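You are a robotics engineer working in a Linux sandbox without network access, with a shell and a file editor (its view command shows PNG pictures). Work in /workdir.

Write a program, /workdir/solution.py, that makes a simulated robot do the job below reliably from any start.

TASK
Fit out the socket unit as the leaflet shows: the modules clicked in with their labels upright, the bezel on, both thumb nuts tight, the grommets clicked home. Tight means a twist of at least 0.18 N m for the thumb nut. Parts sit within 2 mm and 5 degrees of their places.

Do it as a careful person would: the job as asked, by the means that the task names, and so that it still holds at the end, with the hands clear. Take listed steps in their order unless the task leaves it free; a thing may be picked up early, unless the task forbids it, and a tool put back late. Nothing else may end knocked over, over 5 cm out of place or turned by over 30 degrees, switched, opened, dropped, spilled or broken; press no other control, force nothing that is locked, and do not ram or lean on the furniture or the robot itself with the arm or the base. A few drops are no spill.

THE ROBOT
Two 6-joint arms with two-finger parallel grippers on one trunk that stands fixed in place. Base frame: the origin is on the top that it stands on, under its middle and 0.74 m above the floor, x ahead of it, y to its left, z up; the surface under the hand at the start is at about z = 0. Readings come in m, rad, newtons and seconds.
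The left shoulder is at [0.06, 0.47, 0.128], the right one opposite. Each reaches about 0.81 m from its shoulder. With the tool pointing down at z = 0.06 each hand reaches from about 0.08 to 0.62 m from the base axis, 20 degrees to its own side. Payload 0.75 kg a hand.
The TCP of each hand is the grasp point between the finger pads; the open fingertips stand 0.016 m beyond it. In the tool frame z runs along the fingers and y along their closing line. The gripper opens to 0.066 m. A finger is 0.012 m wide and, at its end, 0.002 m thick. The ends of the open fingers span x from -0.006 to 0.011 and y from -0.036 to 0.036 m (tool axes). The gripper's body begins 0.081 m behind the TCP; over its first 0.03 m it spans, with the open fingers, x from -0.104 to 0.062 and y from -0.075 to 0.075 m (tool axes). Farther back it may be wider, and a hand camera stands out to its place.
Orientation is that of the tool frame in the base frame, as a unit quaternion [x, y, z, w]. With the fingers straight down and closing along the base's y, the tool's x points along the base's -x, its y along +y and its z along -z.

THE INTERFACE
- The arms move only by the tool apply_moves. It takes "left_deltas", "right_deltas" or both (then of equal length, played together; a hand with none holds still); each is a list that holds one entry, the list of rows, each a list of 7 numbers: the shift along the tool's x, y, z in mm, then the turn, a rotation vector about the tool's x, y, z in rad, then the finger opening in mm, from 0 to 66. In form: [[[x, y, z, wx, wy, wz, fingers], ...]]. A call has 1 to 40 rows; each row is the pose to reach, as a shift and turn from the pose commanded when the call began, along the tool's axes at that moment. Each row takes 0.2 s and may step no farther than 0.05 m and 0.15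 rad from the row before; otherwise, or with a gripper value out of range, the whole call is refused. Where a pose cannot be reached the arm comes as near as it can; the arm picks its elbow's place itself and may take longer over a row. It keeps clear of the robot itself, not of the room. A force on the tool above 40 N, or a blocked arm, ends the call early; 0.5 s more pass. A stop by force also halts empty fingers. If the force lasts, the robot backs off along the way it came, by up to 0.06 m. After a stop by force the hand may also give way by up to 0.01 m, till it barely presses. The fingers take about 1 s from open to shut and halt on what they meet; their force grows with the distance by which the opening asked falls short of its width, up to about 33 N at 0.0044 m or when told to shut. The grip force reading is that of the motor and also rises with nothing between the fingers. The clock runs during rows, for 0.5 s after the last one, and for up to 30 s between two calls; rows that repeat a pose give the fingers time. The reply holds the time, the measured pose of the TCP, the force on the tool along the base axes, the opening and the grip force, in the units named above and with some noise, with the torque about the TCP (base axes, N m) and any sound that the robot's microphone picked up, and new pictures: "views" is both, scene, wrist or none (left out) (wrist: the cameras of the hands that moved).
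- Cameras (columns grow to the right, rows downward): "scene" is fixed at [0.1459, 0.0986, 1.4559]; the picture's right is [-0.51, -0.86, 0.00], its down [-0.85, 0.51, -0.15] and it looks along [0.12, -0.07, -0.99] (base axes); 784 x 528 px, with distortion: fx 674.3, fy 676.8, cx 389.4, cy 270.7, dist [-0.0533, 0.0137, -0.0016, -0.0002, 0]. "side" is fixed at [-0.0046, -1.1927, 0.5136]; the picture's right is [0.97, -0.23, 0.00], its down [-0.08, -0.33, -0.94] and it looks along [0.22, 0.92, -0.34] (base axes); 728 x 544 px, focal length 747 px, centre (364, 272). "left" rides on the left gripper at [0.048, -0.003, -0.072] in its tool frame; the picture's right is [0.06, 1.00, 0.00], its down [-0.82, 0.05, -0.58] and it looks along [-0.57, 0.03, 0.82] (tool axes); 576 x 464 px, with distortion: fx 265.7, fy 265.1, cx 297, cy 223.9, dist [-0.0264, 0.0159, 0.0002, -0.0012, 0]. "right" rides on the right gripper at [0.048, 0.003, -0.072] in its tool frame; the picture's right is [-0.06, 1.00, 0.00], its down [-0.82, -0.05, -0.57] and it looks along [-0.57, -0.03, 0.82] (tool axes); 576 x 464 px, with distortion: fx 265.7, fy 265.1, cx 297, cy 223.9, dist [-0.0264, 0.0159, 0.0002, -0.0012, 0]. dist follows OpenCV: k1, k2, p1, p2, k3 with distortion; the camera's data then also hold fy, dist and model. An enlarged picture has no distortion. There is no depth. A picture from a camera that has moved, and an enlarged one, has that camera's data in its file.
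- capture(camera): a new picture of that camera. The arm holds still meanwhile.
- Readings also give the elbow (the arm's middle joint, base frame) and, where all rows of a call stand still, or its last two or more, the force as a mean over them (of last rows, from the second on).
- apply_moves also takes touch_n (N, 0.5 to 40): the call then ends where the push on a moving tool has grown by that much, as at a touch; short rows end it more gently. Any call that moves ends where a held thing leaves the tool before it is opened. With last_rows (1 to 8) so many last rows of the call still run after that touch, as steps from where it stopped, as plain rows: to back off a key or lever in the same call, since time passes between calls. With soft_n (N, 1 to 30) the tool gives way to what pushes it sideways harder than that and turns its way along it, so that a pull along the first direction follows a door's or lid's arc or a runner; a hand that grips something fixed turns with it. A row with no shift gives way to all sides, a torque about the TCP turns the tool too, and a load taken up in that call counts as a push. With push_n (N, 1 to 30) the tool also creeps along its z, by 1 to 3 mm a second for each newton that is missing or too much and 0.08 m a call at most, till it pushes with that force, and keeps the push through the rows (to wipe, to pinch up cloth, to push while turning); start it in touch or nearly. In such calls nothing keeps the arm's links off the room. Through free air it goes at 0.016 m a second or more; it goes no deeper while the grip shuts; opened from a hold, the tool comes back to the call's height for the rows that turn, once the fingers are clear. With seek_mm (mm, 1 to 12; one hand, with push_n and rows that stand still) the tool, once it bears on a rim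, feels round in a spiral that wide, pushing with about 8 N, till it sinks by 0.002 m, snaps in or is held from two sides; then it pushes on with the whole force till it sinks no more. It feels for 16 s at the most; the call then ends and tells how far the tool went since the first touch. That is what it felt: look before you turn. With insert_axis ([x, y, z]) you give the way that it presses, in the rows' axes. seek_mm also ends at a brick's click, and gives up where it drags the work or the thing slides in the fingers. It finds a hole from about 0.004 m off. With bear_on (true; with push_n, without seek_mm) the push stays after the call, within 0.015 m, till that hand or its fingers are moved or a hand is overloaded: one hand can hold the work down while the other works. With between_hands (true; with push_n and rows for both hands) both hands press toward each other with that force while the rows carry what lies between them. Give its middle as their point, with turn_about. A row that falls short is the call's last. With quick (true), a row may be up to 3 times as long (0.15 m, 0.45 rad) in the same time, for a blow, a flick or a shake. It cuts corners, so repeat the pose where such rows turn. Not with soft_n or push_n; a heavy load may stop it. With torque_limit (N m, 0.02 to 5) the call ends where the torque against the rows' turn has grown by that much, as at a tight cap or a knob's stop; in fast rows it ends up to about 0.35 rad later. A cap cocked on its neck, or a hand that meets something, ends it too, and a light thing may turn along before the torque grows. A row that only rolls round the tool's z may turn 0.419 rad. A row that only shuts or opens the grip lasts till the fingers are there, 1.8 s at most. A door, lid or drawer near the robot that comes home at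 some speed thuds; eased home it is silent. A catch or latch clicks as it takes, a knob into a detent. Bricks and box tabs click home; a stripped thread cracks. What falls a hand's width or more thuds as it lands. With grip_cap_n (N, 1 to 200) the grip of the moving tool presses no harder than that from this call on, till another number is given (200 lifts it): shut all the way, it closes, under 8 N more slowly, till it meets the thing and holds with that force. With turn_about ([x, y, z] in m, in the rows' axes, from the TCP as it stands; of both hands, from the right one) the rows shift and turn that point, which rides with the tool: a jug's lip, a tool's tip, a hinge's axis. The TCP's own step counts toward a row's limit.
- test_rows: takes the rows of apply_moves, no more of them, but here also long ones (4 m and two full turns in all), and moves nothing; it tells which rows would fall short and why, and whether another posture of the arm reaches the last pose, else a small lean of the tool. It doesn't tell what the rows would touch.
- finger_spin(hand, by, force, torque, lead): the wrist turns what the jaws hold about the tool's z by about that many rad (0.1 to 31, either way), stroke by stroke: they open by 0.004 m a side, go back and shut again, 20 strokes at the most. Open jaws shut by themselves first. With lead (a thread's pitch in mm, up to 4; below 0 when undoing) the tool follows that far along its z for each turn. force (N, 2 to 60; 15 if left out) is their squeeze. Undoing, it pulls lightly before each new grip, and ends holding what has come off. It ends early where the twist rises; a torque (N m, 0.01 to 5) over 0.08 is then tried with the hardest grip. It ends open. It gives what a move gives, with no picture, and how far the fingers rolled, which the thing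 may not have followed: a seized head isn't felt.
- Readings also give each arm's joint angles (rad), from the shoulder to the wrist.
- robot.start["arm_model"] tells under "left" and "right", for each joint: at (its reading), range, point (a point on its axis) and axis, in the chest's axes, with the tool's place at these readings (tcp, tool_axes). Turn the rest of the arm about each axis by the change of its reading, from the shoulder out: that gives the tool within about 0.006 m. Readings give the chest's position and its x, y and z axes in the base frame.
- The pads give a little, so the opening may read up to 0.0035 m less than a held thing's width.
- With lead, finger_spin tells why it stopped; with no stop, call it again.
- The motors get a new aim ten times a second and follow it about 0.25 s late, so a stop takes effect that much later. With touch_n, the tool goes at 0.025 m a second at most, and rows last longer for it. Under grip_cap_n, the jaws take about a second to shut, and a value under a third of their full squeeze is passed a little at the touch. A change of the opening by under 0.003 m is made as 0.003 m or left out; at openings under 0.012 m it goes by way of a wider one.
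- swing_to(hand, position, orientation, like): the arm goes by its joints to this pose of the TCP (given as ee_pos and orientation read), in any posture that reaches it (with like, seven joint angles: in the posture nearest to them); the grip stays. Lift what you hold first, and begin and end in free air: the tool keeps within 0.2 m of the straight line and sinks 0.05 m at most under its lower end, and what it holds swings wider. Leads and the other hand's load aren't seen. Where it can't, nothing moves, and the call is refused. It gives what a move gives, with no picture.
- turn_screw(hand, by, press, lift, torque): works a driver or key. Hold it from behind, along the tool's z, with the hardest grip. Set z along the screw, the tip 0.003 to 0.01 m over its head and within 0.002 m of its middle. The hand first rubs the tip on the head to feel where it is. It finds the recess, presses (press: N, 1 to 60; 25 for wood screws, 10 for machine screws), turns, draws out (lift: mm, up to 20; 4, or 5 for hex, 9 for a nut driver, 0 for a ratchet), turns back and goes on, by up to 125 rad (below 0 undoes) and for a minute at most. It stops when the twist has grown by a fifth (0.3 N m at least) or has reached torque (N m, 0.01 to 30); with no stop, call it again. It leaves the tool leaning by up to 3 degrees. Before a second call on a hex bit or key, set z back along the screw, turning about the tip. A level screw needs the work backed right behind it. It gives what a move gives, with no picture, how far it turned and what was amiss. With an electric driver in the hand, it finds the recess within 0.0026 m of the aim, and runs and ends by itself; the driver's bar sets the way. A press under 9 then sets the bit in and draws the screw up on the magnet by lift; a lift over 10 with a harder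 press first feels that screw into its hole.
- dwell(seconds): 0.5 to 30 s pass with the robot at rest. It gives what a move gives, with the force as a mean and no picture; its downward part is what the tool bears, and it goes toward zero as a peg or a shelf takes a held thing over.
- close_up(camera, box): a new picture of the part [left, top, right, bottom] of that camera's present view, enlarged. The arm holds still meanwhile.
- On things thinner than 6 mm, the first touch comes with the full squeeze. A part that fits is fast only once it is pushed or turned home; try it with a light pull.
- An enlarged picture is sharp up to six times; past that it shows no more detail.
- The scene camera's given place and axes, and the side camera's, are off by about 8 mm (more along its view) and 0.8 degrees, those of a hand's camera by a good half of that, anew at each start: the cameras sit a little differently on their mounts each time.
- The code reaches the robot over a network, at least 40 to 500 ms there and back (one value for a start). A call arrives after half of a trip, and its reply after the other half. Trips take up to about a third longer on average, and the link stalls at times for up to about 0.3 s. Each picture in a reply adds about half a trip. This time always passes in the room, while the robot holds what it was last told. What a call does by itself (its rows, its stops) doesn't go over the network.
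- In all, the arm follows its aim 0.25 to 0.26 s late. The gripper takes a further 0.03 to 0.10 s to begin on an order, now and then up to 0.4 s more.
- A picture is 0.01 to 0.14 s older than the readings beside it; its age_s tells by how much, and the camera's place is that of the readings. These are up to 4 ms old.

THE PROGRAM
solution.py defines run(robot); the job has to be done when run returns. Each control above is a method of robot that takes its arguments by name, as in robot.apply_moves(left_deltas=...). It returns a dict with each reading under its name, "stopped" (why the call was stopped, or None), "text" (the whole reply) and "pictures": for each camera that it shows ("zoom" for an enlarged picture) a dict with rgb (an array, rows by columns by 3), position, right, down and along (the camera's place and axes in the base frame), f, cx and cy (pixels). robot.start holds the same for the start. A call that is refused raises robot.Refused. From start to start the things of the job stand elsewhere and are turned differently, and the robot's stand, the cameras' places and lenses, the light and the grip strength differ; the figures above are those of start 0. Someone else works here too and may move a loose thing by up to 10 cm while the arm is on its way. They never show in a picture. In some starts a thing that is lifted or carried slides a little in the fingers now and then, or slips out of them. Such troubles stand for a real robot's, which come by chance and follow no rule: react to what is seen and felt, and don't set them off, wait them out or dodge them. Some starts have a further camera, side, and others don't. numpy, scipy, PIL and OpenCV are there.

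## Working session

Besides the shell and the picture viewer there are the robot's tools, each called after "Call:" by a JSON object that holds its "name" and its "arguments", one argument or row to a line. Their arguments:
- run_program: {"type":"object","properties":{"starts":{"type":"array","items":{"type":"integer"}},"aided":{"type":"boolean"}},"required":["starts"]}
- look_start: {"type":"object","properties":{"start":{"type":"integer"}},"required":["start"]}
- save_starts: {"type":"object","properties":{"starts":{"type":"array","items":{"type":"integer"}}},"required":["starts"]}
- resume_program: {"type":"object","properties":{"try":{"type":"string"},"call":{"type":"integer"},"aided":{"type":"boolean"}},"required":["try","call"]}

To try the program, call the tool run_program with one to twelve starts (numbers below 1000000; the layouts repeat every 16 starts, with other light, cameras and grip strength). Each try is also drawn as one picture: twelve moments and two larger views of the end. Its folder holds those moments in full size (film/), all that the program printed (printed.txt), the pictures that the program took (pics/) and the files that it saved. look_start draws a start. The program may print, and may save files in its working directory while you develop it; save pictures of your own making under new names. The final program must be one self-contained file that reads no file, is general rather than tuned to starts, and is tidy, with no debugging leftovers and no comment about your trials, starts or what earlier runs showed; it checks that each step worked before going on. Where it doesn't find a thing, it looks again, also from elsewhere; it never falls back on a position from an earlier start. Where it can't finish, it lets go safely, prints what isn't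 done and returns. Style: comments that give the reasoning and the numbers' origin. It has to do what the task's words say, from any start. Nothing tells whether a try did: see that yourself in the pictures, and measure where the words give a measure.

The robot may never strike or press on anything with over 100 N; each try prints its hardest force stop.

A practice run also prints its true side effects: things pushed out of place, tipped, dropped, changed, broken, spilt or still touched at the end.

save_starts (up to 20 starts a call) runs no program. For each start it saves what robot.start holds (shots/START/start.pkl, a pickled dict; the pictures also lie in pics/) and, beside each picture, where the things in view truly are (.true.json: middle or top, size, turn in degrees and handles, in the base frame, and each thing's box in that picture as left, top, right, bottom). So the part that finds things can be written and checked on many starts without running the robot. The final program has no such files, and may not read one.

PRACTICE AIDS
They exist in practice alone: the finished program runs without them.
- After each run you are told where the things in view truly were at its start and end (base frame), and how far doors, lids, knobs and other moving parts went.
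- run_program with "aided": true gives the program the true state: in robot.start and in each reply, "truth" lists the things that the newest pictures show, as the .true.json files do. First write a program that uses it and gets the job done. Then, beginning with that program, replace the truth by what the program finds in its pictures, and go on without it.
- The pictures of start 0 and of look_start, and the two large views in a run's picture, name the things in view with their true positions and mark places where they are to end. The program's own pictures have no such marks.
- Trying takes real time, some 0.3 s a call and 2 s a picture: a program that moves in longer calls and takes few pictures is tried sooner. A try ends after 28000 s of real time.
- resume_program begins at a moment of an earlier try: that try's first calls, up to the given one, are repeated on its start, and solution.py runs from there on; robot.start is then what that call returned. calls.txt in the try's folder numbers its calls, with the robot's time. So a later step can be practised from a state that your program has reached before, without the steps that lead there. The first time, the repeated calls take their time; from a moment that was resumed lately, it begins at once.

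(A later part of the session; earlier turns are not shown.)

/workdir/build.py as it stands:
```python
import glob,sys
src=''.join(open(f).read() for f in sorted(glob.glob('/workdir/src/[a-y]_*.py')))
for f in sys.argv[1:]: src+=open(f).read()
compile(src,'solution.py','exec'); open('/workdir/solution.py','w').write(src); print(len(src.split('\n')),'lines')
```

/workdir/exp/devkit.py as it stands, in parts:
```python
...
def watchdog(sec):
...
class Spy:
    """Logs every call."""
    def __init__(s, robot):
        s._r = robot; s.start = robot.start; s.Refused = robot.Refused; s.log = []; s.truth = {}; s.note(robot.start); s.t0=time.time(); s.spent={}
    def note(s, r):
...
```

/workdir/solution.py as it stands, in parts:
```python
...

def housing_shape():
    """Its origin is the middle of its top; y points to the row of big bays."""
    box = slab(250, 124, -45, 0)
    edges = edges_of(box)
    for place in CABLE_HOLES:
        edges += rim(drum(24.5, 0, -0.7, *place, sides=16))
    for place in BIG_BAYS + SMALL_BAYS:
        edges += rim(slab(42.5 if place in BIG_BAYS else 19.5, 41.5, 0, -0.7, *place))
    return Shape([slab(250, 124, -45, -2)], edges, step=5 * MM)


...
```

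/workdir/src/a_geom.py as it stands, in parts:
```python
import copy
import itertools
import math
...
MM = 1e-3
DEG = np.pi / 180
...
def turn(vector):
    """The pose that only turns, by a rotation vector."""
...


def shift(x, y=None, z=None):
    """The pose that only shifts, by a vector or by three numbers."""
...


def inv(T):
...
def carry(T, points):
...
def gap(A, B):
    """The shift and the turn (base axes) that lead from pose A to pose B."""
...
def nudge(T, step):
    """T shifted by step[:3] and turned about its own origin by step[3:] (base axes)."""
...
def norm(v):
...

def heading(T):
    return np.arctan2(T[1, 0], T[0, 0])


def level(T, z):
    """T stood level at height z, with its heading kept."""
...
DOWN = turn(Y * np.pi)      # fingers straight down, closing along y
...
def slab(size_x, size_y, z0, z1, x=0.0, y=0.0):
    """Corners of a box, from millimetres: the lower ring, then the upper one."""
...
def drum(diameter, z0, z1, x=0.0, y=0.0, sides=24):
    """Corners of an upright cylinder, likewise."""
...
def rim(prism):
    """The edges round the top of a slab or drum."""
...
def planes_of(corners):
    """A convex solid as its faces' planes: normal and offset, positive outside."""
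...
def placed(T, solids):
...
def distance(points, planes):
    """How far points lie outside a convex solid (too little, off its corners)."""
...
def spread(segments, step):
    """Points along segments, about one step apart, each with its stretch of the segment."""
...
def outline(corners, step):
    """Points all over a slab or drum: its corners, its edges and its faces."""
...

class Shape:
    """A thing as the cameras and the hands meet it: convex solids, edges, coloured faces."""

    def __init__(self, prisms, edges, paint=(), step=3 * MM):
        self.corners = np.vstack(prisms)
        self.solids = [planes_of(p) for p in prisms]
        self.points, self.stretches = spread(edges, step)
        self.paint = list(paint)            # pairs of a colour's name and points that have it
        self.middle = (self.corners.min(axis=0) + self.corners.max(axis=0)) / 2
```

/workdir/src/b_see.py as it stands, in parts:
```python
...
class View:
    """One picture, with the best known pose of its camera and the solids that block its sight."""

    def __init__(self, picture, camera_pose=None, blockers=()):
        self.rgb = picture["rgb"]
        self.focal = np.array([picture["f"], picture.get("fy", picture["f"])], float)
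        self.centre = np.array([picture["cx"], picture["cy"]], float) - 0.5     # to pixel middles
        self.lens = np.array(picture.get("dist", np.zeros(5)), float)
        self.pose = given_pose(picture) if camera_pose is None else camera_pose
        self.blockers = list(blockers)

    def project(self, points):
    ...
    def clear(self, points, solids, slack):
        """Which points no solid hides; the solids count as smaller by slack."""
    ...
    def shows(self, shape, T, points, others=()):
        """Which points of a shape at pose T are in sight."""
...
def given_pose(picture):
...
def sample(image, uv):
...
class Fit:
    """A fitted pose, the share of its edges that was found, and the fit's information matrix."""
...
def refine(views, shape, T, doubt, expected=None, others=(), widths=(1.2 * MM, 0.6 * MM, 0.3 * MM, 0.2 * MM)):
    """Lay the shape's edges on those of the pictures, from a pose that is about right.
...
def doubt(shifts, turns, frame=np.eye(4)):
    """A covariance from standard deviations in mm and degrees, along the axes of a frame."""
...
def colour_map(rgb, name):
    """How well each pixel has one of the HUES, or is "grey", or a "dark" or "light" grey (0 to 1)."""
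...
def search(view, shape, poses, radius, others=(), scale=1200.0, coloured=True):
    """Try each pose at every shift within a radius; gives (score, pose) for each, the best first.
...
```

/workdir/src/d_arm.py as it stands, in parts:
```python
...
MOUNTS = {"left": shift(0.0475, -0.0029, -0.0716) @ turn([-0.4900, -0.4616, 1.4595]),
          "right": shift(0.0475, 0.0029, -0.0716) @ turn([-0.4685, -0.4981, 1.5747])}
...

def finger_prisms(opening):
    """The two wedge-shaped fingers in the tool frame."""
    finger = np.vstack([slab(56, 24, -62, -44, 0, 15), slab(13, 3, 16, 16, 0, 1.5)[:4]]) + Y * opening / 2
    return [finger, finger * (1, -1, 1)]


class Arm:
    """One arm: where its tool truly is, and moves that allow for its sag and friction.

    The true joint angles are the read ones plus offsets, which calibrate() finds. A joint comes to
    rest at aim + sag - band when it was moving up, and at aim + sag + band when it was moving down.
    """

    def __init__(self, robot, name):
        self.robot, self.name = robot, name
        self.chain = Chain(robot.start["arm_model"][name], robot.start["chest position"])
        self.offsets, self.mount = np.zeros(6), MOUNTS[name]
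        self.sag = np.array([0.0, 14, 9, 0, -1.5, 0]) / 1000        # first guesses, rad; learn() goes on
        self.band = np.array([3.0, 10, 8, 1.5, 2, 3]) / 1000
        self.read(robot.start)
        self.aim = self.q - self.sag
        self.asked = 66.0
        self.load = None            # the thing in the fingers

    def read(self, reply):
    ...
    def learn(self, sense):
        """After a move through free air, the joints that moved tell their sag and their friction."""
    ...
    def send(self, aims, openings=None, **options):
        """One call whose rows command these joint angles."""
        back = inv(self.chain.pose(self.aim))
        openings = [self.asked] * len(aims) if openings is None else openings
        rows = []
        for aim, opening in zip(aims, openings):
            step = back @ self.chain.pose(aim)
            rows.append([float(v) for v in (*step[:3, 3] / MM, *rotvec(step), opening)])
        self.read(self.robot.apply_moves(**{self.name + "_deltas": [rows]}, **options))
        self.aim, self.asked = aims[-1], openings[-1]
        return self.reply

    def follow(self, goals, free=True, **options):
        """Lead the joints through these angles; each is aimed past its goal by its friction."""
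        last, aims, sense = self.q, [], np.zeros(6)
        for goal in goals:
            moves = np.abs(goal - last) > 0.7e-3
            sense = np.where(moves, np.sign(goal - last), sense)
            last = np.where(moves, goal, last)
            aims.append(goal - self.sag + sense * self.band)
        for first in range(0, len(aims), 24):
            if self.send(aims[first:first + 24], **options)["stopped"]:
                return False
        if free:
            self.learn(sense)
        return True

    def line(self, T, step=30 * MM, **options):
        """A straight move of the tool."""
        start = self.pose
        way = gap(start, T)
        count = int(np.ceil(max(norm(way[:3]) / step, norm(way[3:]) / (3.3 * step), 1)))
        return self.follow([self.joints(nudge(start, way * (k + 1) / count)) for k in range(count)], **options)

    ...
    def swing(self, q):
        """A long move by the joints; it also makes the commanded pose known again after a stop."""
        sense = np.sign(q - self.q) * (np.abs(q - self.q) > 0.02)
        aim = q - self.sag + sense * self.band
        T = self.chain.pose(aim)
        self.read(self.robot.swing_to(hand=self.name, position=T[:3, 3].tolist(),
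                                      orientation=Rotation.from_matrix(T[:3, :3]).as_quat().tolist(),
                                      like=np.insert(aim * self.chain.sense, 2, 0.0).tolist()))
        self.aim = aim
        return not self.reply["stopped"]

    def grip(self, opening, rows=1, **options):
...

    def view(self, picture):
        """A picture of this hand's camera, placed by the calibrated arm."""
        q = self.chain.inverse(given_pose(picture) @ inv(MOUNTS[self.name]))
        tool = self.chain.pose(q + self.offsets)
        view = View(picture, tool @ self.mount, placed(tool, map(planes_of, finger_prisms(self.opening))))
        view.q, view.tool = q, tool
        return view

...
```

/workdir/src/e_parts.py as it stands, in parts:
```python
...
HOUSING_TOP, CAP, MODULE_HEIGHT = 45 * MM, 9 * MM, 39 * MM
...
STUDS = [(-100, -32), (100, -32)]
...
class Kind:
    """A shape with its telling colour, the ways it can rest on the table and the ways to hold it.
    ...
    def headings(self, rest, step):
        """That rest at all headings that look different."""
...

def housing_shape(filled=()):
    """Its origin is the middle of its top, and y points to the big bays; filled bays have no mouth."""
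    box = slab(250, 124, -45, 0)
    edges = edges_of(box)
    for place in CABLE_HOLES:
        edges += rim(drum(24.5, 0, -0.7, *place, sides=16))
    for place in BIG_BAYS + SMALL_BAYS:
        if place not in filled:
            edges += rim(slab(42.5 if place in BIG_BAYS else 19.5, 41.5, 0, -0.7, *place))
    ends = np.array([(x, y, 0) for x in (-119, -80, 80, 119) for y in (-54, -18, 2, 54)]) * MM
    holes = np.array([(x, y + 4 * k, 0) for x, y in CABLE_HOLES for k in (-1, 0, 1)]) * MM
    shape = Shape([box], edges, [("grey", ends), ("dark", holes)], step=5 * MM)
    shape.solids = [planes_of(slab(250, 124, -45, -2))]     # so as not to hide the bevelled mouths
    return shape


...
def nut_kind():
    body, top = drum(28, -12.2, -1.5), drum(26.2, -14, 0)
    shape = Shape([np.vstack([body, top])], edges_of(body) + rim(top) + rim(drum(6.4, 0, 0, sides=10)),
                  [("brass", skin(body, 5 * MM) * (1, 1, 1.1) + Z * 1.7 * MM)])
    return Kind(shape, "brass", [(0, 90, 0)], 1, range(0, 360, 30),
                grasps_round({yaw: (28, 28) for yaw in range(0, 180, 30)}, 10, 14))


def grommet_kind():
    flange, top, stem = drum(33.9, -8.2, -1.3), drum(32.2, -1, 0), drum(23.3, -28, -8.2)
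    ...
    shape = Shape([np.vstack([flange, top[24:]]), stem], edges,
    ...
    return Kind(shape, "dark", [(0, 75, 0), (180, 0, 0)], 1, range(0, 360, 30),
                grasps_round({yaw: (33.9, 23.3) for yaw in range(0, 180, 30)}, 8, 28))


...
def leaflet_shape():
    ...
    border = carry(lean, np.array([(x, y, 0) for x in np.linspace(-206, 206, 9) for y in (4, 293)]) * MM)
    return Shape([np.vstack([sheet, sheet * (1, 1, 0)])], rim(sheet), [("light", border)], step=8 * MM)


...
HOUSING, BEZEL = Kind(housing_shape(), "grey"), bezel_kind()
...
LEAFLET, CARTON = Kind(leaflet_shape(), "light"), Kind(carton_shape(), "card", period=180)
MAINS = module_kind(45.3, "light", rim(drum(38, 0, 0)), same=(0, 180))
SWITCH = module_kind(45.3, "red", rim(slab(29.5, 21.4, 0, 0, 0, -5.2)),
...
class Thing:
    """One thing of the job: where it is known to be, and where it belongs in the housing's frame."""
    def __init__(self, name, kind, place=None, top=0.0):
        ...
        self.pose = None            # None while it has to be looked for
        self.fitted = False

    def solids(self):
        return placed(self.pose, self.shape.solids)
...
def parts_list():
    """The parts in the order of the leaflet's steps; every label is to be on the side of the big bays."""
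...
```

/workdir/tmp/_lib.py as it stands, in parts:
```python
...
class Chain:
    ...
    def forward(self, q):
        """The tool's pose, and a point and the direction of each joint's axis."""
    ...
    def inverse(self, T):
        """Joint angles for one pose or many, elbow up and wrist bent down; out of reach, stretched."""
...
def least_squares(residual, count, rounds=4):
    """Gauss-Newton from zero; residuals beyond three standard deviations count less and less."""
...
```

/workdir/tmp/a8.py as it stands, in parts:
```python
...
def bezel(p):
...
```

View /workdir/tmp/m1.png

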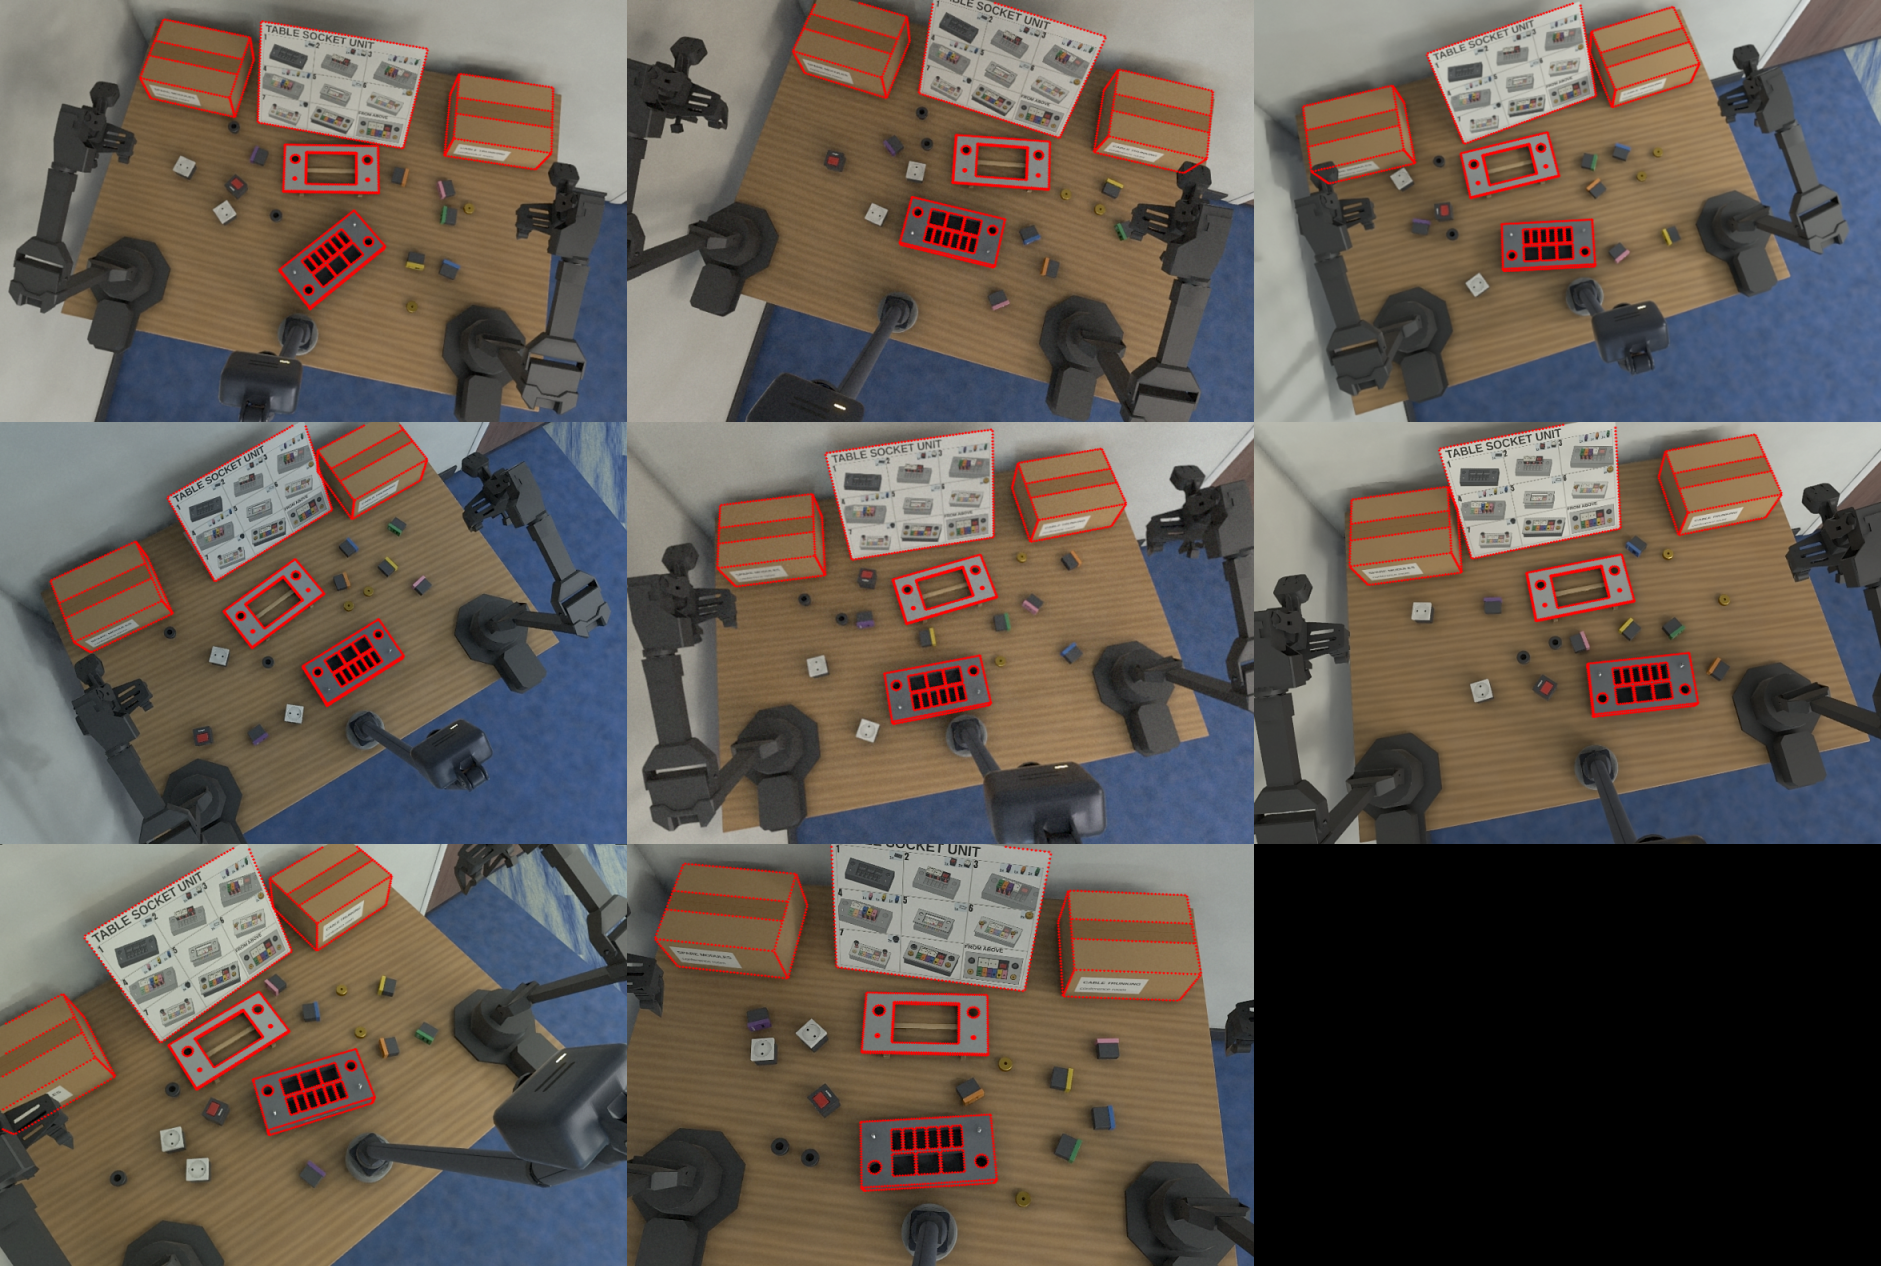

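```bash
cd /workdir && python - <<'E'
s=open('src/a_geom.py').read()
i=s.index('class Shape')
s=s[:i]+'''class Shape:
    """A thing as the cameras and the hands meet it: convex solids, edges, coloured faces."""

    def __init__(self, prisms, edges, paint=(), step=3 * MM):
        self.prisms, self.corners = list(prisms), np.vstack(prisms)
        self.solids = [planes_of(p) for p in prisms]
        self.points, self.stretches = spread(edges, step)
        self.paint = list(paint)            # pairs of a colour's name and points that have it
        self.middle = (self.corners.min(axis=0) + self.corners.max(axis=0)) / 2

    def joined(self, part, T):
        """This shape with another one fixed to it at T; edges that are buried drop out."""
        both = copy.copy(self)
        both.prisms = self.prisms + [carry(T, p) for p in part.prisms]
        both.solids = self.solids + placed(T, part.solids)
        points = np.vstack([self.points, carry(T, part.points)])
        stretches = np.vstack([self.stretches, part.stretches @ T[:3, :3].T])
        bare = np.min([distance(points, planes) for planes in both.solids], axis=0) > -0.5 * MM
        both.points, both.stretches = points[bare], stretches[bare]
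        both.paint = self.paint + [(name, carry(T, spots)) for name, spots in part.paint]
        return both
'''
s=s.replace('''def heading(T):''','''def raised(T, height):
    return shift(0, 0, height) @ T


def heading(T):''')
open('src/a_geom.py','w').write(s)

s=open('src/b_see.py').read()
s=s.replace('''    def __init__(self, picture, camera_pose=None, blockers=()):
        self.rgb = picture["rgb"]''','''    def __init__(self, picture, camera_pose=None, blockers=(), gains=1.0):
        self.rgb = np.clip(picture["rgb"] * np.float32(gains), 0, 255).astype(np.uint8)''')
s+='''

class Camera:
    """The scene camera. Its given pose is off by some 8 mm and 0.8 degrees, which `fix` makes good."""

    def __init__(self, robot, name):
        self.robot, self.name = robot, name
        self.first = robot.start["pictures"][name]
        self.fix, self.gains = np.eye(4), np.ones(3)

    def frame(self):
        """What the whole picture would take in now."""
        return View(self.first, self.fix @ given_pose(self.first))

    def view(self, picture):
        return View(picture, self.fix @ given_pose(picture), gains=self.gains)

    def look(self, points=None):
        """A new picture: the whole one, or the enlarged part that holds these points."""
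        if points is None:
            return self.view(self.robot.capture(camera=self.name)["pictures"][self.name])
        size = np.array(self.first["rgb"].shape[1::-1])
        uv = np.clip(self.frame().project(points), 0, size)
        low, high = uv.min(axis=0), uv.max(axis=0)
        half = size / 2 * np.clip(((high - low) / size).max(), 1 / 6, 1)
        middle = np.clip((low + high) / 2, half, size - half)
        box = [int(round(v)) for v in (*(middle - half), *(middle + half))]
        return self.view(self.robot.close_up(camera=self.name, box=box)["pictures"]["zoom"])

    def balance(self, view, grey):
        """Take out the colour cast, by points on the housing, which is a slightly bluish grey."""
        grey = grey[(view.margin(grey) > 2) & view.clear(grey, view.blockers, -2 * MM)]
        if len(grey) > 3:
            factors = np.array([62, 66, 68]) / np.median(sample(view.rgb, view.project(grey)), axis=0)
            self.gains = self.gains * np.clip(factors / factors.mean(), 0.8, 1.25)


def cube(middle, reach):
    return middle + reach * np.array(list(itertools.product((-1, 1), repeat=3)))
'''
open('src/b_see.py','w').write(s)

s=open('src/d_arm.py').read()
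i=s.index('    def view(self, picture):')
s=s[:i]+'''    def frame(self):
        return View(self.first, self.pose @ self.mount)

    def view(self, picture):
        """A picture of this hand's camera, placed by the calibrated arm."""
        q = self.chain.inverse(given_pose(picture) @ inv(MOUNTS[self.name]))
        tool = self.chain.pose(q + self.offsets)
        view = View(picture, tool @ self.mount, placed(tool, map(planes_of, finger_prisms(self.opening))), self.gains)
        view.q, view.tool = q, tool
        return view

    def shadow(self):
        """Solids that hold the whole arm with room to spare, for what it may hide."""
        T, joints, _ = self.chain.forward(self.q + self.offsets)
        links = [np.vstack([cube(joints[k], 0.06), cube(joints[k + 1], 0.06)]) for k in (1, 2)]
        hand = carry(T, np.vstack([*HAND_BODY, *finger_prisms(0.07)]) * (1.15, 1.15, 1))
        return [planes_of(corners) for corners in (*links, hand)]
'''
s=s.replace('class Arm:','class Arm(Camera):')
s=s.replace('''        self.robot, self.name = robot, name
        self.chain''','''        super().__init__(robot, name)
        self.chain''')
s=s.replace('''def finger_prisms(opening):''','''# Behind the fingers (tool frame, mm): their rail, the camera, the bracket opposite it, the wrist.
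HAND_BODY = [slab(56, 152, -115, -80), slab(32, 44, -110, -60, 46), slab(96, 48, -155, -80, -69),
             drum(80, -230, -110, sides=8)]


def finger_prisms(opening):''')
s=s.replace('''        self.load = None            # the thing in the fingers
''','''        self.load, self.hold = None, None       # the thing in the fingers, and its pose in the tool frame
''')
s=s.replace('''        self.aim, self.asked = aims[-1], openings[-1]
        return self.reply
''','''        self.aim, self.asked = aims[-1], openings[-1]
        return self.check()

    def check(self):
        """After a stop the commanded pose isn't told, so the present one has to stand for it."""
        if self.reply["stopped"]:
            self.aim = self.q - self.sag
            raise Mishap(f"the {self.name} arm was stopped: {self.reply['stopped']}")
        return self.reply
''')
s=s.replace('''            if self.send(aims[first:first + 24], **options)["stopped"]:
                return False
        if free:
            self.learn(sense)
        return True
''','''            self.send(aims[first:first + 24], **options)
        if free:
            self.learn(sense)
''')
s=s.replace('        return self.follow([self.joints(nudge','        self.follow([self.joints(nudge')
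s=s.replace('''        self.aim = aim
        return not self.reply["stopped"]
''','''        self.aim = aim
        self.check()
''')
s=s.replace('''class Arm(Camera):''','''class Mishap(Exception):
    """A step didn't go as planned; the part in hand has to be seen to afresh."""


class Arm(Camera):''')
open('src/d_arm.py','w').write(s)

s=open('src/e_parts.py').read()
s=s.replace('def housing_shape(filled=()):','def housing_shape():').replace('''y points to the big bays; filled bays have no mouth."""''','''y points to the row of big bays."""''')
s=s.replace('''        if place not in filled:
            edges +=''','''        edges +=''')
s=s.replace('''    shape = Shape([box], edges, [("grey", ends), ("dark", holes)], step=5 * MM)
    shape.solids = [planes_of(slab(250, 124, -45, -2))]     # so as not to hide the bevelled mouths
''','''    studs = [drum(6, 0, 20, *place, sides=8) for place in STUDS]
    shape = Shape([box, *studs], edges, [("grey", ends), ("dark", holes)], step=5 * MM)
    shape.solids[0] = planes_of(slab(250, 124, -45, -2))        # so as not to hide the bevelled mouths
''')
s=s.replace('{yaw: (28, 28) for yaw in range(0, 180, 30)}','{0: (28, 28)}').replace('{yaw: (33.9, 23.3) for yaw in range(0, 180, 30)}','{0: (33.9, 23.3)}')
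s=s.replace('''    return Shape([np.vstack([sheet, sheet * (1, 1, 0)])], rim(sheet), [("light", border)], step=8 * MM)
''','''    shape = Shape([np.vstack([sheet, sheet * (1, 1, 0)])], rim(sheet), [("light", border)], step=8 * MM)
    shape.prisms = [carry(lean, slab(424, 30, -60, 0, 0, y)) for y in range(10, 300, 28)]     # a ramp in steps
    return shape
''')
s=s.replace('''MAINS = module_kind''','''REST = Kind(Shape([slab(14, 152, -14, 0, x) for x in (-80, 80)] + [slab(172, 14, -14, 0)],
                  rim(slab(172, 150, 0, 0))), "card")
MAINS = module_kind''')
s=s.replace('''        self.fitted = False
''','''        self.fitted = False
        self.watched = False        # whether the scene camera has seen it where it is
''')
open('src/e_parts.py','w').write(s)
E
cat > src/f_cal.py <<'E'


# ---------------------------------------------------------------- room to move

# The robot's own stand, measured in its pictures: the foot and the leaning pole, and the arms' bases.
STAND = ([drum(102, 0, 38), drum(74, 0, 95, -8)]
         + [drum(46, 0, z + 40, -0.36 * (z - 50), sides=12) for z in range(90, 500, 20)]
         + [prism for y in (-470, 470)
            for prism in (drum(205, 0, 20, 60, y), drum(135, 0, 85, 60, y), drum(110, 0, 180, 60, y))])


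class Relief:
    """How high a point has to be, over each millimetre of the table, to keep clear of all obstacles."""
    MARGINS = (3, 7, 12, 24)        # mm: for fingertips, fingers, the hand's body, and with room to spare
    CORNER, SIZE = np.array([-400, -800]), (1300, 1600)

    def __init__(self, prisms, left, right):
        self.maps = np.empty((4, *self.SIZE), np.int16)
        prisms = sorted((p / MM for p in prisms), key=lambda p: p[:, 2].max())
        for heights, margin in zip(self.maps, self.MARGINS):
            heights[:] = min(margin, 9)
            for prism in prisms:
                foot = cv2.convexHull(np.round(prism[:, :2] - self.CORNER)[:, ::-1].astype(np.int32))
                top = int(prism[:, 2].max()) + margin
                cv2.fillConvexPoly(heights, foot, top)
                cv2.polylines(heights, [foot], True, top, 2 * margin)
        self.maps[:, :, :int(right / MM) - self.CORNER[1]] = 2000
        self.maps[:, :, int(left / MM) - self.CORNER[1]:] = 2000

    def spare(self, poses, points, ranks):
        """For each pose, the least height (m) to spare under points that ride with it."""
        world = (np.float32(poses[:, :3, :3] / MM) @ np.float32(points.T)) + np.float32(poses[:, :3, 3:] / MM)
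        row, column = (np.clip(world[:, k] - self.CORNER[k] + 0.5, 0, self.SIZE[k] - 1).astype(np.int32)
                       for k in (0, 1))
        return (world[:, 2] - self.maps[ranks, row, column]).min(axis=1) * MM


@functools.cache
def hand_points(opening):
    """Points all over the hand (opening in mm), and which of the margins each has to keep."""
    fingers = []
    for prism in finger_prisms(opening * MM):
        base, tip = prism[4:8], prism[8:]
        for share in (0, 0.08, 0.18, 0.3, 0.45, 0.6, 0.8, 1):
            ring = tip + (base - tip) * share
            fingers += [*ring, *(ring + np.roll(ring, 1, axis=0)) / 2]
    body = np.vstack([outline(prism, 18 * MM) for prism in HAND_BODY[:3]] + [HAND_BODY[3]])
    body = body[(body[:, 2] > -0.1) | (np.abs(body[:, 0]) > 0.03) | (np.abs(body[:, 1]) > 0.07)]
    points = np.vstack([fingers, body])
    return points, np.digitize(-points[:, 2], (0.0, 0.055))


def reachable(arm, q):
    """Whether joint angles keep clear of the limits, of a stretched elbow and of a straight wrist."""
    low, high = arm.chain.limits.T
    return (((q > low + 0.05) & (q < high - 0.05)).all(axis=-1)
            & (q[..., 2] > 0.5) & (q[..., 2] < 2.98) & (q[..., 4] > 0.3) & (np.abs(q[..., 3]) < 2.0))


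def way_between(start, goal):
    """Joint angles on the straight way between two postures, in steps that one row can take."""
    span = np.abs(goal - start)
    count = int(np.ceil(max(span @ (0.6, 0.6, 0.45, 0.2, 0.2, 0) / 0.04, span.sum() / 0.115, 1)))
    return start + (goal - start) * np.linspace(0, 1, count + 1)[1:, None]


# ---------------------------------------------------------------- calibration

# What the robot's description leads one to expect of six joint offsets and of the camera's mount.
USUAL_ERRORS = np.array([.02, .007, .007, .05, .04, .06, .003, .003, .005, .006, .006, .006])


def viewpoints(arm, housing, relief, count):
    """Postures from which pictures of the housing tell the most about the arm's errors."""
    random = np.random.default_rng(0)
    poses = []
    for _ in range(2500):
        R = turn(np.r_[random.normal(0, 0.35, 2), 0]) @ turn(Z * random.uniform(-np.pi, np.pi)) @ DOWN
        # The fingers hide the picture's lower part, so the housing is put above its middle.
        sight = np.array([random.uniform(-0.35, -0.1), random.uniform(-0.3, 0.3), 1]) * random.uniform(0.2, 0.27)
        if -(R[:3, :3] @ sight)[2] > 0.82 * norm(sight):        # from lower down, bevels falsify its edges
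            poses.append(shift(housing[:3, 3] - R[:3, :3] @ (arm.mount[:3, 3] + sight)) @ R)
    poses = np.array(poses)
    q = arm.joints(poses)
    q = q[reachable(arm, q) & (np.abs(q[:, 3]) < 1.3) & (relief.spare(poses, hand_points(66)[0], 3) > 0.02)]
    T, points, axes = arm.chain.forward(q)
    # How the housing seems to move with each error, in units of what a picture resolves.
    eye, axes_of_tool = (T @ arm.mount)[:, None, :3, 3], np.swapaxes(T[:, :3, :3], 1, 2)
    effects = np.concatenate([np.concatenate(pair, axis=2) for pair in (
        (np.cross(axes, housing[:3, 3] - points), axes), (axes_of_tool, 0 * axes_of_tool),
        (np.cross(axes_of_tool, housing[:3, 3] - eye), axes_of_tool))], axis=1)
    effects = np.concatenate([effects * USUAL_ERRORS[:, None], np.tile(0.03 * np.eye(6)[[0, 1, 5]], (len(q), 1, 1))], axis=1)
    effects /= (4e-4, 4e-4, 6e-4, 5e-3, 5e-3, 2e-3)
    gains, known, chosen = effects @ np.swapaxes(effects, 1, 2), np.eye(15), []
    for _ in range(count):
        worth = np.linalg.slogdet(known + gains)[1]
        worth[chosen] = 0
        chosen.append(int(worth.argmax()))
        known = known + gains[chosen[-1]]
    return sorted(q[chosen], key=lambda joints: joints[5] * np.sign(joints[5] * 0 + 1))


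def sight_housing(view, shape, housing, sure):
    """The housing in a hand's picture; before any calibration it may seem 50 mm and 8 degrees off."""
    turns, radius = ((-2, 0, 2), 0.025) if sure else (np.arange(-12, 13, 2), 0.07)
    found = search(view, shape, [housing @ turn(Z * a * DEG) for a in turns], radius, scale=700)
    fits = []
    for _, T in found[:1 if sure else 3]:
        # The bays' edges lie close together, so the coarse rounds start from several distances.
        for depth in (0,) if sure else (-0.012, 0, 0.012):
            start = shift(depth * view.pose[:3, 2]) @ T
            fits.append(refine([view], shape, start, doubt([10] * 3, [4] * 3),
                               widths=np.array([4, 3, 2, 1.2, 0.6, 0.3, 0.2]) * MM))
    return max(fits, key=lambda fit: fit.support, default=Fit(housing))


def solve_calibration(sightings, housing):
    """Joint offsets and camera mounts under which all sightings agree on one level housing.

    sightings holds, for each arm, a list of views with the housing's fit in the camera's frame.
    Gives the housing's pose, and for each arm how badly each sighting agrees (1 is usual).
    """
    arms = [arm for arm in sightings if sightings[arm]]
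    floor = doubt([0.3] * 3, [0.12] * 3)
    weights = {arm: np.array([np.linalg.cholesky(np.linalg.inv(np.linalg.inv(fit.information) + floor)).T
                              for _, fit in sightings[arm]]) for arm in arms}

    def unpack(x):
        return nudge(housing, np.r_[x[:2], 0, 0, 0, x[2]]), x[3:].reshape(-1, 12)

    def misses(arm, error, pose):
        q = np.array([view.q for view, _ in sightings[arm]])
        seen = np.array([fit.pose for _, fit in sightings[arm]])
        found = arm.chain.pose(q + error[:6]) @ nudge(MOUNTS[arm.name], error[6:]) @ seen
        turns = Rotation.from_matrix(found[:, :3, :3] @ pose[:3, :3].T).as_rotvec()
        return np.einsum("nij,nj->ni", weights[arm], np.c_[found[:, :3, 3] - pose[:3, 3], turns])

    def residual(x):
        pose, errors = unpack(x)
        return np.concatenate([x[:3] / (0.02, 0.02, 0.03), (errors / USUAL_ERRORS).ravel(),
                               *(misses(arm, error, pose).ravel() for arm, error in zip(arms, errors))])

    pose, errors = unpack(least_squares(residual, 3 + 12 * len(arms), rounds=6))
    for arm, error in zip(arms, errors):
        arm.offsets, arm.mount = error[:6], nudge(MOUNTS[arm.name], error[6:])
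    return pose, {arm: norm(misses(arm, error, pose)) / np.sqrt(6) for arm, error in zip(arms, errors)}
E
sed -i 's/key=lambda joints: joints\[5\] \* np.sign(joints\[5\] \* 0 + 1))/key=lambda joints: joints[5])/' src/f_cal.py; sed -i 's/^import itertools/import functools\nimport itertools/' src/a_geom.py
cat > src/g_bench.py <<'E'


# ---------------------------------------------------------------- finding things

TABLE = np.stack(np.meshgrid(np.arange(-0.1, 0.68, 0.004), np.arange(-0.68, 0.68, 0.004), [0.02],
                             indexing="ij"), axis=-1)[:, :, 0]
SURE = 0.6          # a search's score is above 0.7 on the thing itself, and below 0.5 on others


def likely_places(view, kind, others):
    """Places on the table that stand out by the kind's colour, the likeliest first."""
    share = colour_map(sample(view.rgb, view.project(TABLE)), kind.colour) * (view.margin(TABLE) > 0)
    response = cv2.blur(share, (5, 5)) - cv2.blur(share, (17, 17))
    places = []
    for _ in range(60):
        row, column = np.unravel_index(response.argmax(), response.shape)
        if response[row, column] < 0.08 or len(places) == 5:
            break
        if view.clear(TABLE[row, column][None], [*view.blockers, *others], -5 * MM)[0]:
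            places.append(TABLE[row, column])
        cv2.circle(response, (int(column), int(row)), 8, 0, -1)
    return places


def rest_doubt(size):
    """A thing on the table may be anywhere near, but its height and tilt are known."""
    return doubt([size, size, 2], [0.6, 0.6, size])


def fit_near(view, shape, poses, radius, others):
    """The best fit of a shape near one of these poses: its score and its pose."""
    size = norm(shape.corners - shape.middle).max()
    scale = np.clip(60 / size, 600, 1800)
    best = (0.0, poses[0])
    for _, T in search(view, shape, poses, radius, others, scale)[:min(3, len(poses))]:
        T = refine([view], shape, T, rest_doubt(4), others=others,
                   widths=np.array([2, 1.2, 0.6, 0.3, 0.2]) * MM).pose
        scores = search(view, shape, [T], 0.0, others, scale)
        if scores and scores[0][0] > best[0]:
            best = (scores[0][0], T)
    return best


def fit_anywhere(view, thing, middle, radius, others=()):
    """A large thing, looked for at all headings within a radius of a point."""
    poses = [shift(*middle, 0) @ T for T in thing.kind.headings(thing.kind.rests[0], 5)]
    poses = [T for T in poses if view.shows(thing.shape, T, thing.shape.points).sum() > 0.3 * len(thing.shape.points)]
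    found = search(view, thing.shape, poses, radius, scale=300) if poses else []
    return max((fit_near(view, thing.shape, [T @ turn(Z * a * DEG) for a in (0, -3, 3)], 0.025, others)
                for _, T in found[:4]), key=lambda result: result[0], default=(0.0, None))


class Bench:
    """What is known of the table, and the moves and looks that keep it up to date."""

    def __init__(self, robot):
        self.robot = robot
        self.scene = Camera(robot, "scene")
        self.arms = [Arm(robot, "left"), Arm(robot, "right")]
        self.housing = Thing("housing", HOUSING)
        self.parts = parts_list()
        self.bezel = next(part for part in self.parts if part.kind is BEZEL)
        self.scenery = []

    def loose(self):
        """The things that lie on the table by themselves."""
        held = [arm.load for arm in self.arms]
        return [self.housing] + [part for part in self.parts if not part.fitted and part not in held]

    def known(self, but=None):
        return [thing for thing in self.loose() + self.scenery if thing.pose is not None and thing is not but]

    def solids(self, but=None):
        return [planes for thing in self.known(but) for planes in thing.solids()]

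    def relief(self, but=None):
        prisms = [carry(thing.pose, prism) for thing in self.known(but) for prism in thing.shape.prisms]
        # Walls may stand at the table's ends, so the hands stay near the span of the shoulders and the parts.
        ys = [thing.middle()[1] for thing in self.loose() if thing.pose is not None]
        return Relief(STAND + prisms, max([0.55] + [y + 0.1 for y in ys]), min([-0.55] + [y - 0.1 for y in ys]))

    # ------------------------------------------------------------ travel

    def travel(self, arm, T):
        """Take the tool to T by the lowest of several ways that clears everything, load included."""
        for other in self.arms:
            if other is not arm:
                self.park(other)
        self.route(arm, arm.joints(T))

    def route(self, arm, goal):
        relief = self.relief()
        points, ranks = hand_points(round(max(arm.opening / MM, arm.asked)))
        if arm.load:
            load = carry(arm.hold, np.vstack([outline(prism, 12 * MM) for prism in arm.load.shape.prisms]))
            points, ranks = np.vstack([points, load]), np.r_[ranks, np.ones(len(load), int)]

        def lifted(q, height):
            T = raised(arm.chain.pose(q + arm.offsets), height)
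            for _ in range(12):         # higher up the reach is shorter, so draw in till it is enough
                if reachable(arm, arm.joints(T)):
                    return arm.joints(T)
                T[:2, 3] += (hub[:2, 3] - T[:2, 3]) * 0.15
            return q

        hub = shift(0.3, 0.5 * arm.chain.shoulder[1], 0.22) @ DOWN
        ways = [[]] + [[lifted(arm.q, h), lifted(goal, h)] for h in (0.03, 0.06, 0.1, 0.16)]
        # A turn of the wrist that sweeps too near something is made over the middle of the arm's own side.
        ways += [[way[0], *(np.r_[arm.joints(hub)[:5], q[5]] for q in way), way[1]] for way in ways[2:]]
        best = None
        for way in ways:
            stops = [arm.q, *way, goal]
            path = np.vstack([way_between(a, b) for a, b in zip(stops, stops[1:])])
            fine = np.vstack([path, (path[1:] + path[:-1]) / 2]) + arm.offsets
            poses = arm.chain.pose(fine)
            # Between its ends a way has to keep the next wider margins.
            ends = np.minimum(*(norm(fine - arm.offsets - q) for q in (arm.q, goal))) < 0.12
            spare = np.where(ends, relief.spare(poses, points, ranks), relief.spare(poses, points, ranks + 1)).min()
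            if best is None or spare > best[0]:
                best = (spare, path)
            if spare > 0.008:
                break
        if best[0] < -0.02:
            raise Mishap(f"the {arm.name} arm has no clear way")
        arm.follow(best[1])

    def parking(self, arm):
        """High over its own base, an arm hides nothing and is out of the other one's way."""
        return arm.joints(shift(0.21, 0.96 * arm.chain.shoulder[1], 0.33) @ DOWN)

    def park(self, arm):
        if norm(arm.q - self.parking(arm)) > 0.2:
            self.route(arm, self.parking(arm))

    # ------------------------------------------------------------ looking

    def overview(self, points=None):
        view = self.scene.look(points)
        view.blockers = [planes for arm in self.arms for planes in arm.shadow()]
        return view

    def spot(self, thing, wide, look):
        """Look for a thing in a wide view, and check the likeliest places in enlarged ones."""
        others, kind = self.solids(thing), thing.kind
        if kind in (HOUSING, BEZEL):
            score, pose = fit_anywhere(wide, thing, (0.28, 0.0), 0.38)
            if score > 0.5:
                score, pose = fit_near(look(carry(pose, thing.shape.corners * 1.15)), thing.shape, [pose], 0.01, others)
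            thing.pose = pose if score > SURE else None
            return
        for place in likely_places(wide, kind, others + list(map(planes_of, STAND))):
            view = look(cube(place, 0.045))
            poses = [shift(*place[:2], 0) @ T for rest in kind.rests for T in kind.headings(rest, 10)]
            score, pose = fit_near(view, thing.shape, poses, 0.028, others)
            if score > SURE:
                thing.pose = pose
                return

    def find(self):
        """Look for all things whose places aren't known: from above, then with the hands' cameras."""
        def missing():
            # Dark things come last: by then the modules' dark bodies are accounted for.
            return sorted((t for t in self.loose() if t.pose is None), key=lambda t: t.kind.colour == "dark")

        if missing():
            for arm in self.arms:
                self.park(arm)
            wide = self.overview()
            for thing in missing():
                self.spot(thing, wide, self.overview)
                thing.watched = thing.pose is not None
        for arm in self.arms:
            for bearing, reach in itertools.product((0, 45, 90), (0.22, 0.4)):
                if missing() and not arm.load:
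                    way = turn(-Z * np.sign(arm.chain.shoulder[1]) * bearing * DEG)
                    self.travel(arm, shift(arm.chain.shoulder * (1, 1, 0)) @ way @ shift(reach, 0, 0.22)
                                @ turn(Y * 0.3) @ DOWN)
                    wide = arm.look()
                    for thing in missing():
                        self.spot(thing, wide, arm.look)

    def track(self, view, from_above=False):
        """Check the things that should be in plain sight; those that aren't there count as lost."""
        for thing in self.loose():
            if thing.pose is None or (from_above and not thing.watched):
                continue
            shape, others = thing.shape, self.solids(thing)
            bare = view.clear(carry(thing.pose, shape.points), placed(thing.pose, shape.solids), 0.15 * MM)
            ray = view.pose[:3, 3] - thing.middle()
            if (view.shows(shape, thing.pose, shape.points, others).sum() < 0.9 * bare.sum()
                    or ray[2] < 0.6 * norm(ray) or not (from_above or norm(ray) < 0.3)):
                continue
            score, pose = fit_near(view, shape, [thing.pose], 0.012, others)
            if score < 0.5:
                thing.pose = None
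            elif not from_above or norm(gap(thing.pose, pose)[:2]) > 0.008:
                thing.pose = pose

    # ------------------------------------------------------------ getting ready

    def survey(self):
        """Find the housing and what stands round the work, calibrate on the housing, find the parts."""
        for arm in self.arms:
            arm.swing(self.parking(arm))
        wide = self.overview()
        self.spot(self.housing, wide, self.overview)
        if self.housing.pose is None:
            raise Mishap("the housing wasn't found")
        self.scene.balance(wide, carry(self.housing.pose, HOUSING.shape.paint[0][1]))
        wide = self.overview()
        for kind, middle in ((LEAFLET, (0.62, 0.0)), (CARTON, (0.62, 0.4)), (CARTON, (0.62, -0.4))):
            thing = Thing("scenery", kind)
            score, thing.pose = fit_anywhere(wide, thing, middle, 0.25)
            self.scenery += [thing] if score > 0.45 else []
        self.calibrate()
        # The scene camera's error is what makes the housing seem to be elsewhere.
        view = self.overview(carry(self.housing.pose, HOUSING.shape.corners * 1.4))
        lever = np.eye(6)
        lever[:3, 3:] = np.cross(np.eye(3), self.housing.pose[:3, 3] - view.pose[:3, 3]).T
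        _, pose = fit_near(view, HOUSING.shape, [self.housing.pose @ turn(Z * a * DEG) for a in (0, -2, 2)], 0.04, ())
        seen = refine([view], HOUSING.shape, pose, lever @ doubt([8, 8, 12], [0.6] * 3) @ lever.T, self.housing.pose)
        self.scene.fix = self.housing.pose @ inv(seen.pose)
        for thing in self.scenery:
            thing.pose = level(self.scene.fix @ thing.pose, thing.pose[2, 3])
        self.housing.watched = True
        self.find()
        if self.bezel.pose is not None:
            self.scenery.append(Thing("bezel rest", REST))
            self.scenery[-1].pose = level(self.bezel.pose, 14 * MM)

    def calibrate(self):
        """The hands truly lie up to 7 degrees from where they are read; the housing serves as a gauge."""
        sightings = {arm: [] for arm in self.arms}
        shape, housing = HOUSING.shape, level(self.housing.pose, HOUSING_TOP)

        def sight(arm, view, sure):
            fit = sight_housing(view, shape, housing, sure)
            fit.pose = inv(view.pose) @ fit.pose
            return [(view, fit)] if fit.support > 0.45 else []

        for arm in self.arms:
            for q in viewpoints(arm, housing, self.relief(), 9):
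                sure = len(sightings[arm]) > 1
                self.travel(arm, arm.chain.pose(q + arm.offsets))
                self.robot.dwell(seconds=0.5)
                sightings[arm] += sight(arm, arm.look(carry(housing, shape.corners * 1.1) if sure else None), sure)
                if sightings[arm]:
                    housing, _ = solve_calibration(sightings, housing)
            self.park(arm)
        # The first pictures were read with poor knowledge, so all are read again, and odd ones left out.
        for arm in self.arms:
            views, sightings[arm] = [view for view, _ in sightings[arm]], []
            for view in views:
                view.pose = arm.chain.pose(view.q + arm.offsets) @ arm.mount
                view.blockers = placed(view.pose @ inv(arm.mount), map(planes_of, finger_prisms(arm.opening)))
                sightings[arm] += sight(arm, view, True)
            arm.balance(views[-1], carry(housing, shape.paint[0][1]))
        housing, misses = solve_calibration(sightings, housing)
        sightings = {arm: [s for s, miss in zip(sightings[arm], misses[arm]) if miss < 2.5] for arm in self.arms}
        self.housing.pose, misses = solve_calibration(sightings, housing)
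        self.misses = misses
E
cat >> exp/devkit.py <<'E'
def truth_pose_errors(b, truth):
    out=[]
    for th in b.loose():
        if th.pose is None: out.append(th.name[:8]+':LOST'); continue
        key={'first':th.name.split()[1],'second':th.name.split()[1],'blue':'network','yellow':'network'}.get(th.name.split()[0],th.name.split()[0])
        c=[t for t in truth if key in t['name'] and t['name']!='bezel rest']
        d=min((norm(np.array(t['centre'][:2])-th.middle()[:2]) for t in c),default=-1e-3)
        out.append('%.0f'%(d*1000))
    return ' '.join(out)
def keep(b,name='state.pkl'):
    d=dict(arms=[dict((k,v) for k,v in a.__dict__.items() if k in('offsets','mount','sag','band','aim','asked','gains','hold'))|dict(load=a.load and a.load.name) for a in b.arms],
           scene=(b.scene.fix,b.scene.gains),things=[dict((k,v) for k,v in t.__dict__.items() if k not in('kind','shape','seat')) for t in [b.housing]+b.parts],
           scenery=[([LEAFLET,CARTON,REST].index(t.kind),t.pose) for t in b.scenery],start=b.robot.first,calls=len(b.robot.log)+b.robot.before)
    pickle.dump(d,open(name,'wb'))
def revive(robot,path,cls):
    d=pickle.load(open(path,'rb')); now=robot.start; robot.start=robot.first=d['start']; robot.before=d['calls']; b=cls(robot)
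    for t,v in zip([b.housing]+b.parts,d['things']): t.__dict__.update(v)
    r=robot.dwell(seconds=.5) if hasattr(robot,'_r') else None
    for a,v in zip(b.arms,d['arms']):
        a.__dict__.update(v); a.load=next((p for p in b.parts if p.name==v['load']),None)
        if r: a.read(r)
    b.scene.fix,b.scene.gains=d['scene']
    for k,p in d['scenery']: t=Thing('scenery',[LEAFLET,CARTON,REST][k]); t.pose=p; b.scenery.append(t)
    for p in b.parts:
        if p.fitted: b.housing.shape=b.housing.shape.joined(p.shape,p.seat)
    return b
E
sed -i 's/s._r = robot; s.start = robot.start;/s._r = robot; s.first = s.start = robot.start; s.before = 0;/' exp/devkit.py
cat > exp/e2.py <<'E'
def run(robot):
    watchdog(600); robot=Spy(robot); t0=time.time(); c0=time.process_time()
    b=Bench(robot); b.survey(); keep(b)
    tr=robot.start['truth']+robot.capture(camera='scene')['truth']
    t=[t for t in tr if 'housing' in t['name']][0]; Ht=shift(*t['centre'][:2],.045)@turn(Z*t['yaw']*DEG)
    print('H err',gap(Ht,b.housing.pose)[[0,1,5]]*1000,'miss',[np.round(m,1) for m in b.misses.values()],'scenery',len(b.scenery))
    print('err',truth_pose_errors(b,tr))
    print('sag',b.arms[0].sag*1000,b.arms[0].band*1000)
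    print('wall',round(time.time()-t0),'cpu',round(time.process_time()-c0),{k:(v[0],round(v[1])) for k,v in robot.spent.items()})
    pickle.dump(robot.log,open('log.pkl','wb'))
E
python build.py exp/devkit.py exp/e2.py && cat > tmp/c3.py <<'E'
exec(open('dev.py').read())
class R: pass
for s in (16,19,21):
    D=pickle.load(open(f'runs/006_start{s}/D.pkl','rb')); r=R(); r.start=pickle.load(open(f'shots/{s%16}/start.pkl','rb'))
    b=Bench(r); wide=View(D['scene']); tiles=[View(p) for p in D['tiles']]
    look=lambda pts:max(tiles+[wide],key=lambda v:min(v.margin(pts).min(),20)-(v is wide)*25)
    t0=time.time(); b.spot(b.housing,wide,look); print('housing',time.time()-t0)
    for kind, middle in ((LEAFLET, (0.62, 0.0)), (CARTON, (0.62, 0.4)), (CARTON, (0.62, -0.4))):
        thing = Thing("scenery", kind); score, thing.pose = fit_anywhere(wide, thing, middle, 0.25); b.scenery.append(thing); print(round(score,2),thing.pose[:2,3],end=' ')
    print(time.time()-t0)
    fn=fit_near
    def fit_near(*a):
        r=fn(*a); print('%.2f'%r[0],end=' '); return r
    for p in b.parts:
        print(p.name[:12],end=' '); b.spot(p,wide,look); print(None if p.pose is None else p.middle()*1000,end=' | ')
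    fit_near=fn
    print(time.time()-t0); t0=time.time(); rel=b.relief(); print('relief',time.time()-t0)
    for a in b.arms: V=viewpoints(a,b.housing.pose,rel,9); print(np.ptp(V,axis=0),time.time()-t0,b.parking(a),len(hand_points(66)[0]))
E
timeout 550 python tmp/c3.py
```

```text
1340 lines
housing 3.9991660118103027
0.89 [0.55 0.01] 0.68 [0.67 0.42] 0.72 [ 0.67 -0.45] 6.5133960247039795
first mains  0.41 0.46 0.39 0.39 0.40 None | second mains 0.41 0.46 0.39 0.39 0.40 None | switch modul 0.64 [348.5  231.17  17.55] | charging mod 0.49 None | laptop modul 0.67 [ 467.66 -203.33   18.78] | video module 0.74 [452.06 190.8    9.19] | blue network 0.39 0.42 0.40 0.44 0.39 None | yellow netwo 0.51 0.26 0.23 None | audio module 0.75 [ 456.27 -334.77    9.24] | bezel 0.90 0.90 0.72 0.59 0.90 [451.17 -13.51  18.44] | first thumb  0.70 [ 119.5  -287.53    8.36] | second thumb 0.71 [ 412.88 -403.91    6.84] | first gromme 0.73 [521.08 279.15  13.48] | second gromm 0.75 [288.41 107.1   14.32] | 22.136801719665527
relief 0.011904478073120117
[0.86 0.91 1.43 1.68 1.44 4.64] 0.12399721145629883 [-0.12 -0.61  1.76  0.    1.99 -0.12] 351
[1.22 1.12 1.68 1.59 1.53 4.98] 0.24304413795471191 [ 0.12 -0.61  1.76 -0.    1.99  0.12] 351
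housing 2.6749179363250732
0.9 [ 0.6  -0.06] 0.5 [0.68 0.42] 0.51 [ 0.67 -0.44] 4.2807838916778564
first mains  0.46 0.43 0.40 0.41 0.46 None | second mains 0.46 0.43 0.40 0.41 0.46 None | switch modul 0.63 [203.51 377.03  16.57] | charging mod 0.66 [ 469.08 -414.41    5.6 ] | laptop modul 0.70 [ 398.79 -175.29    7.78] | video module 0.56 None | blue network 0.50 0.43 0.51 0.50 0.51 None | yellow netwo 0.25 0.27 0.72 [ 371.03 -316.67    5.89] | audio module 0.70 [ 270.28 -372.43    7.05] | bezel 0.56 0.72 0.56 0.61 0.72 [440.96  26.97  13.4 ] | first thumb  0.67 [ 334.06 -227.32    7.55] | second thumb 0.42 0.67 [ 324.96 -154.18    7.05] | first gromme 0.67 [  62.68 -710.6    15.32] | second gromm 0.67 [  53.74 -702.18   16.11] | 15.623014688491821
relief 0.014162778854370117Traceback (most recent call last):
  File "/workdir/tmp/c3.py", line 18, in <module>
    for a in b.arms: V=viewpoints(a,b.housing.pose,rel,9); print(np.ptp(V,axis=0),time.time()-t0,b.parking(a),len(hand_points(66)[0]))
                       ~~~~~~~~~~^^^^^^^^^^^^^^^^^^^^^^^^
  File "/workdir/tmp/_lib.py", line 967, in viewpoints
    chosen.append(int(worth.argmax()))
                      ~~~~~~~~~~~~^^
ValueError: attempt to get argmax of an empty sequence
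```

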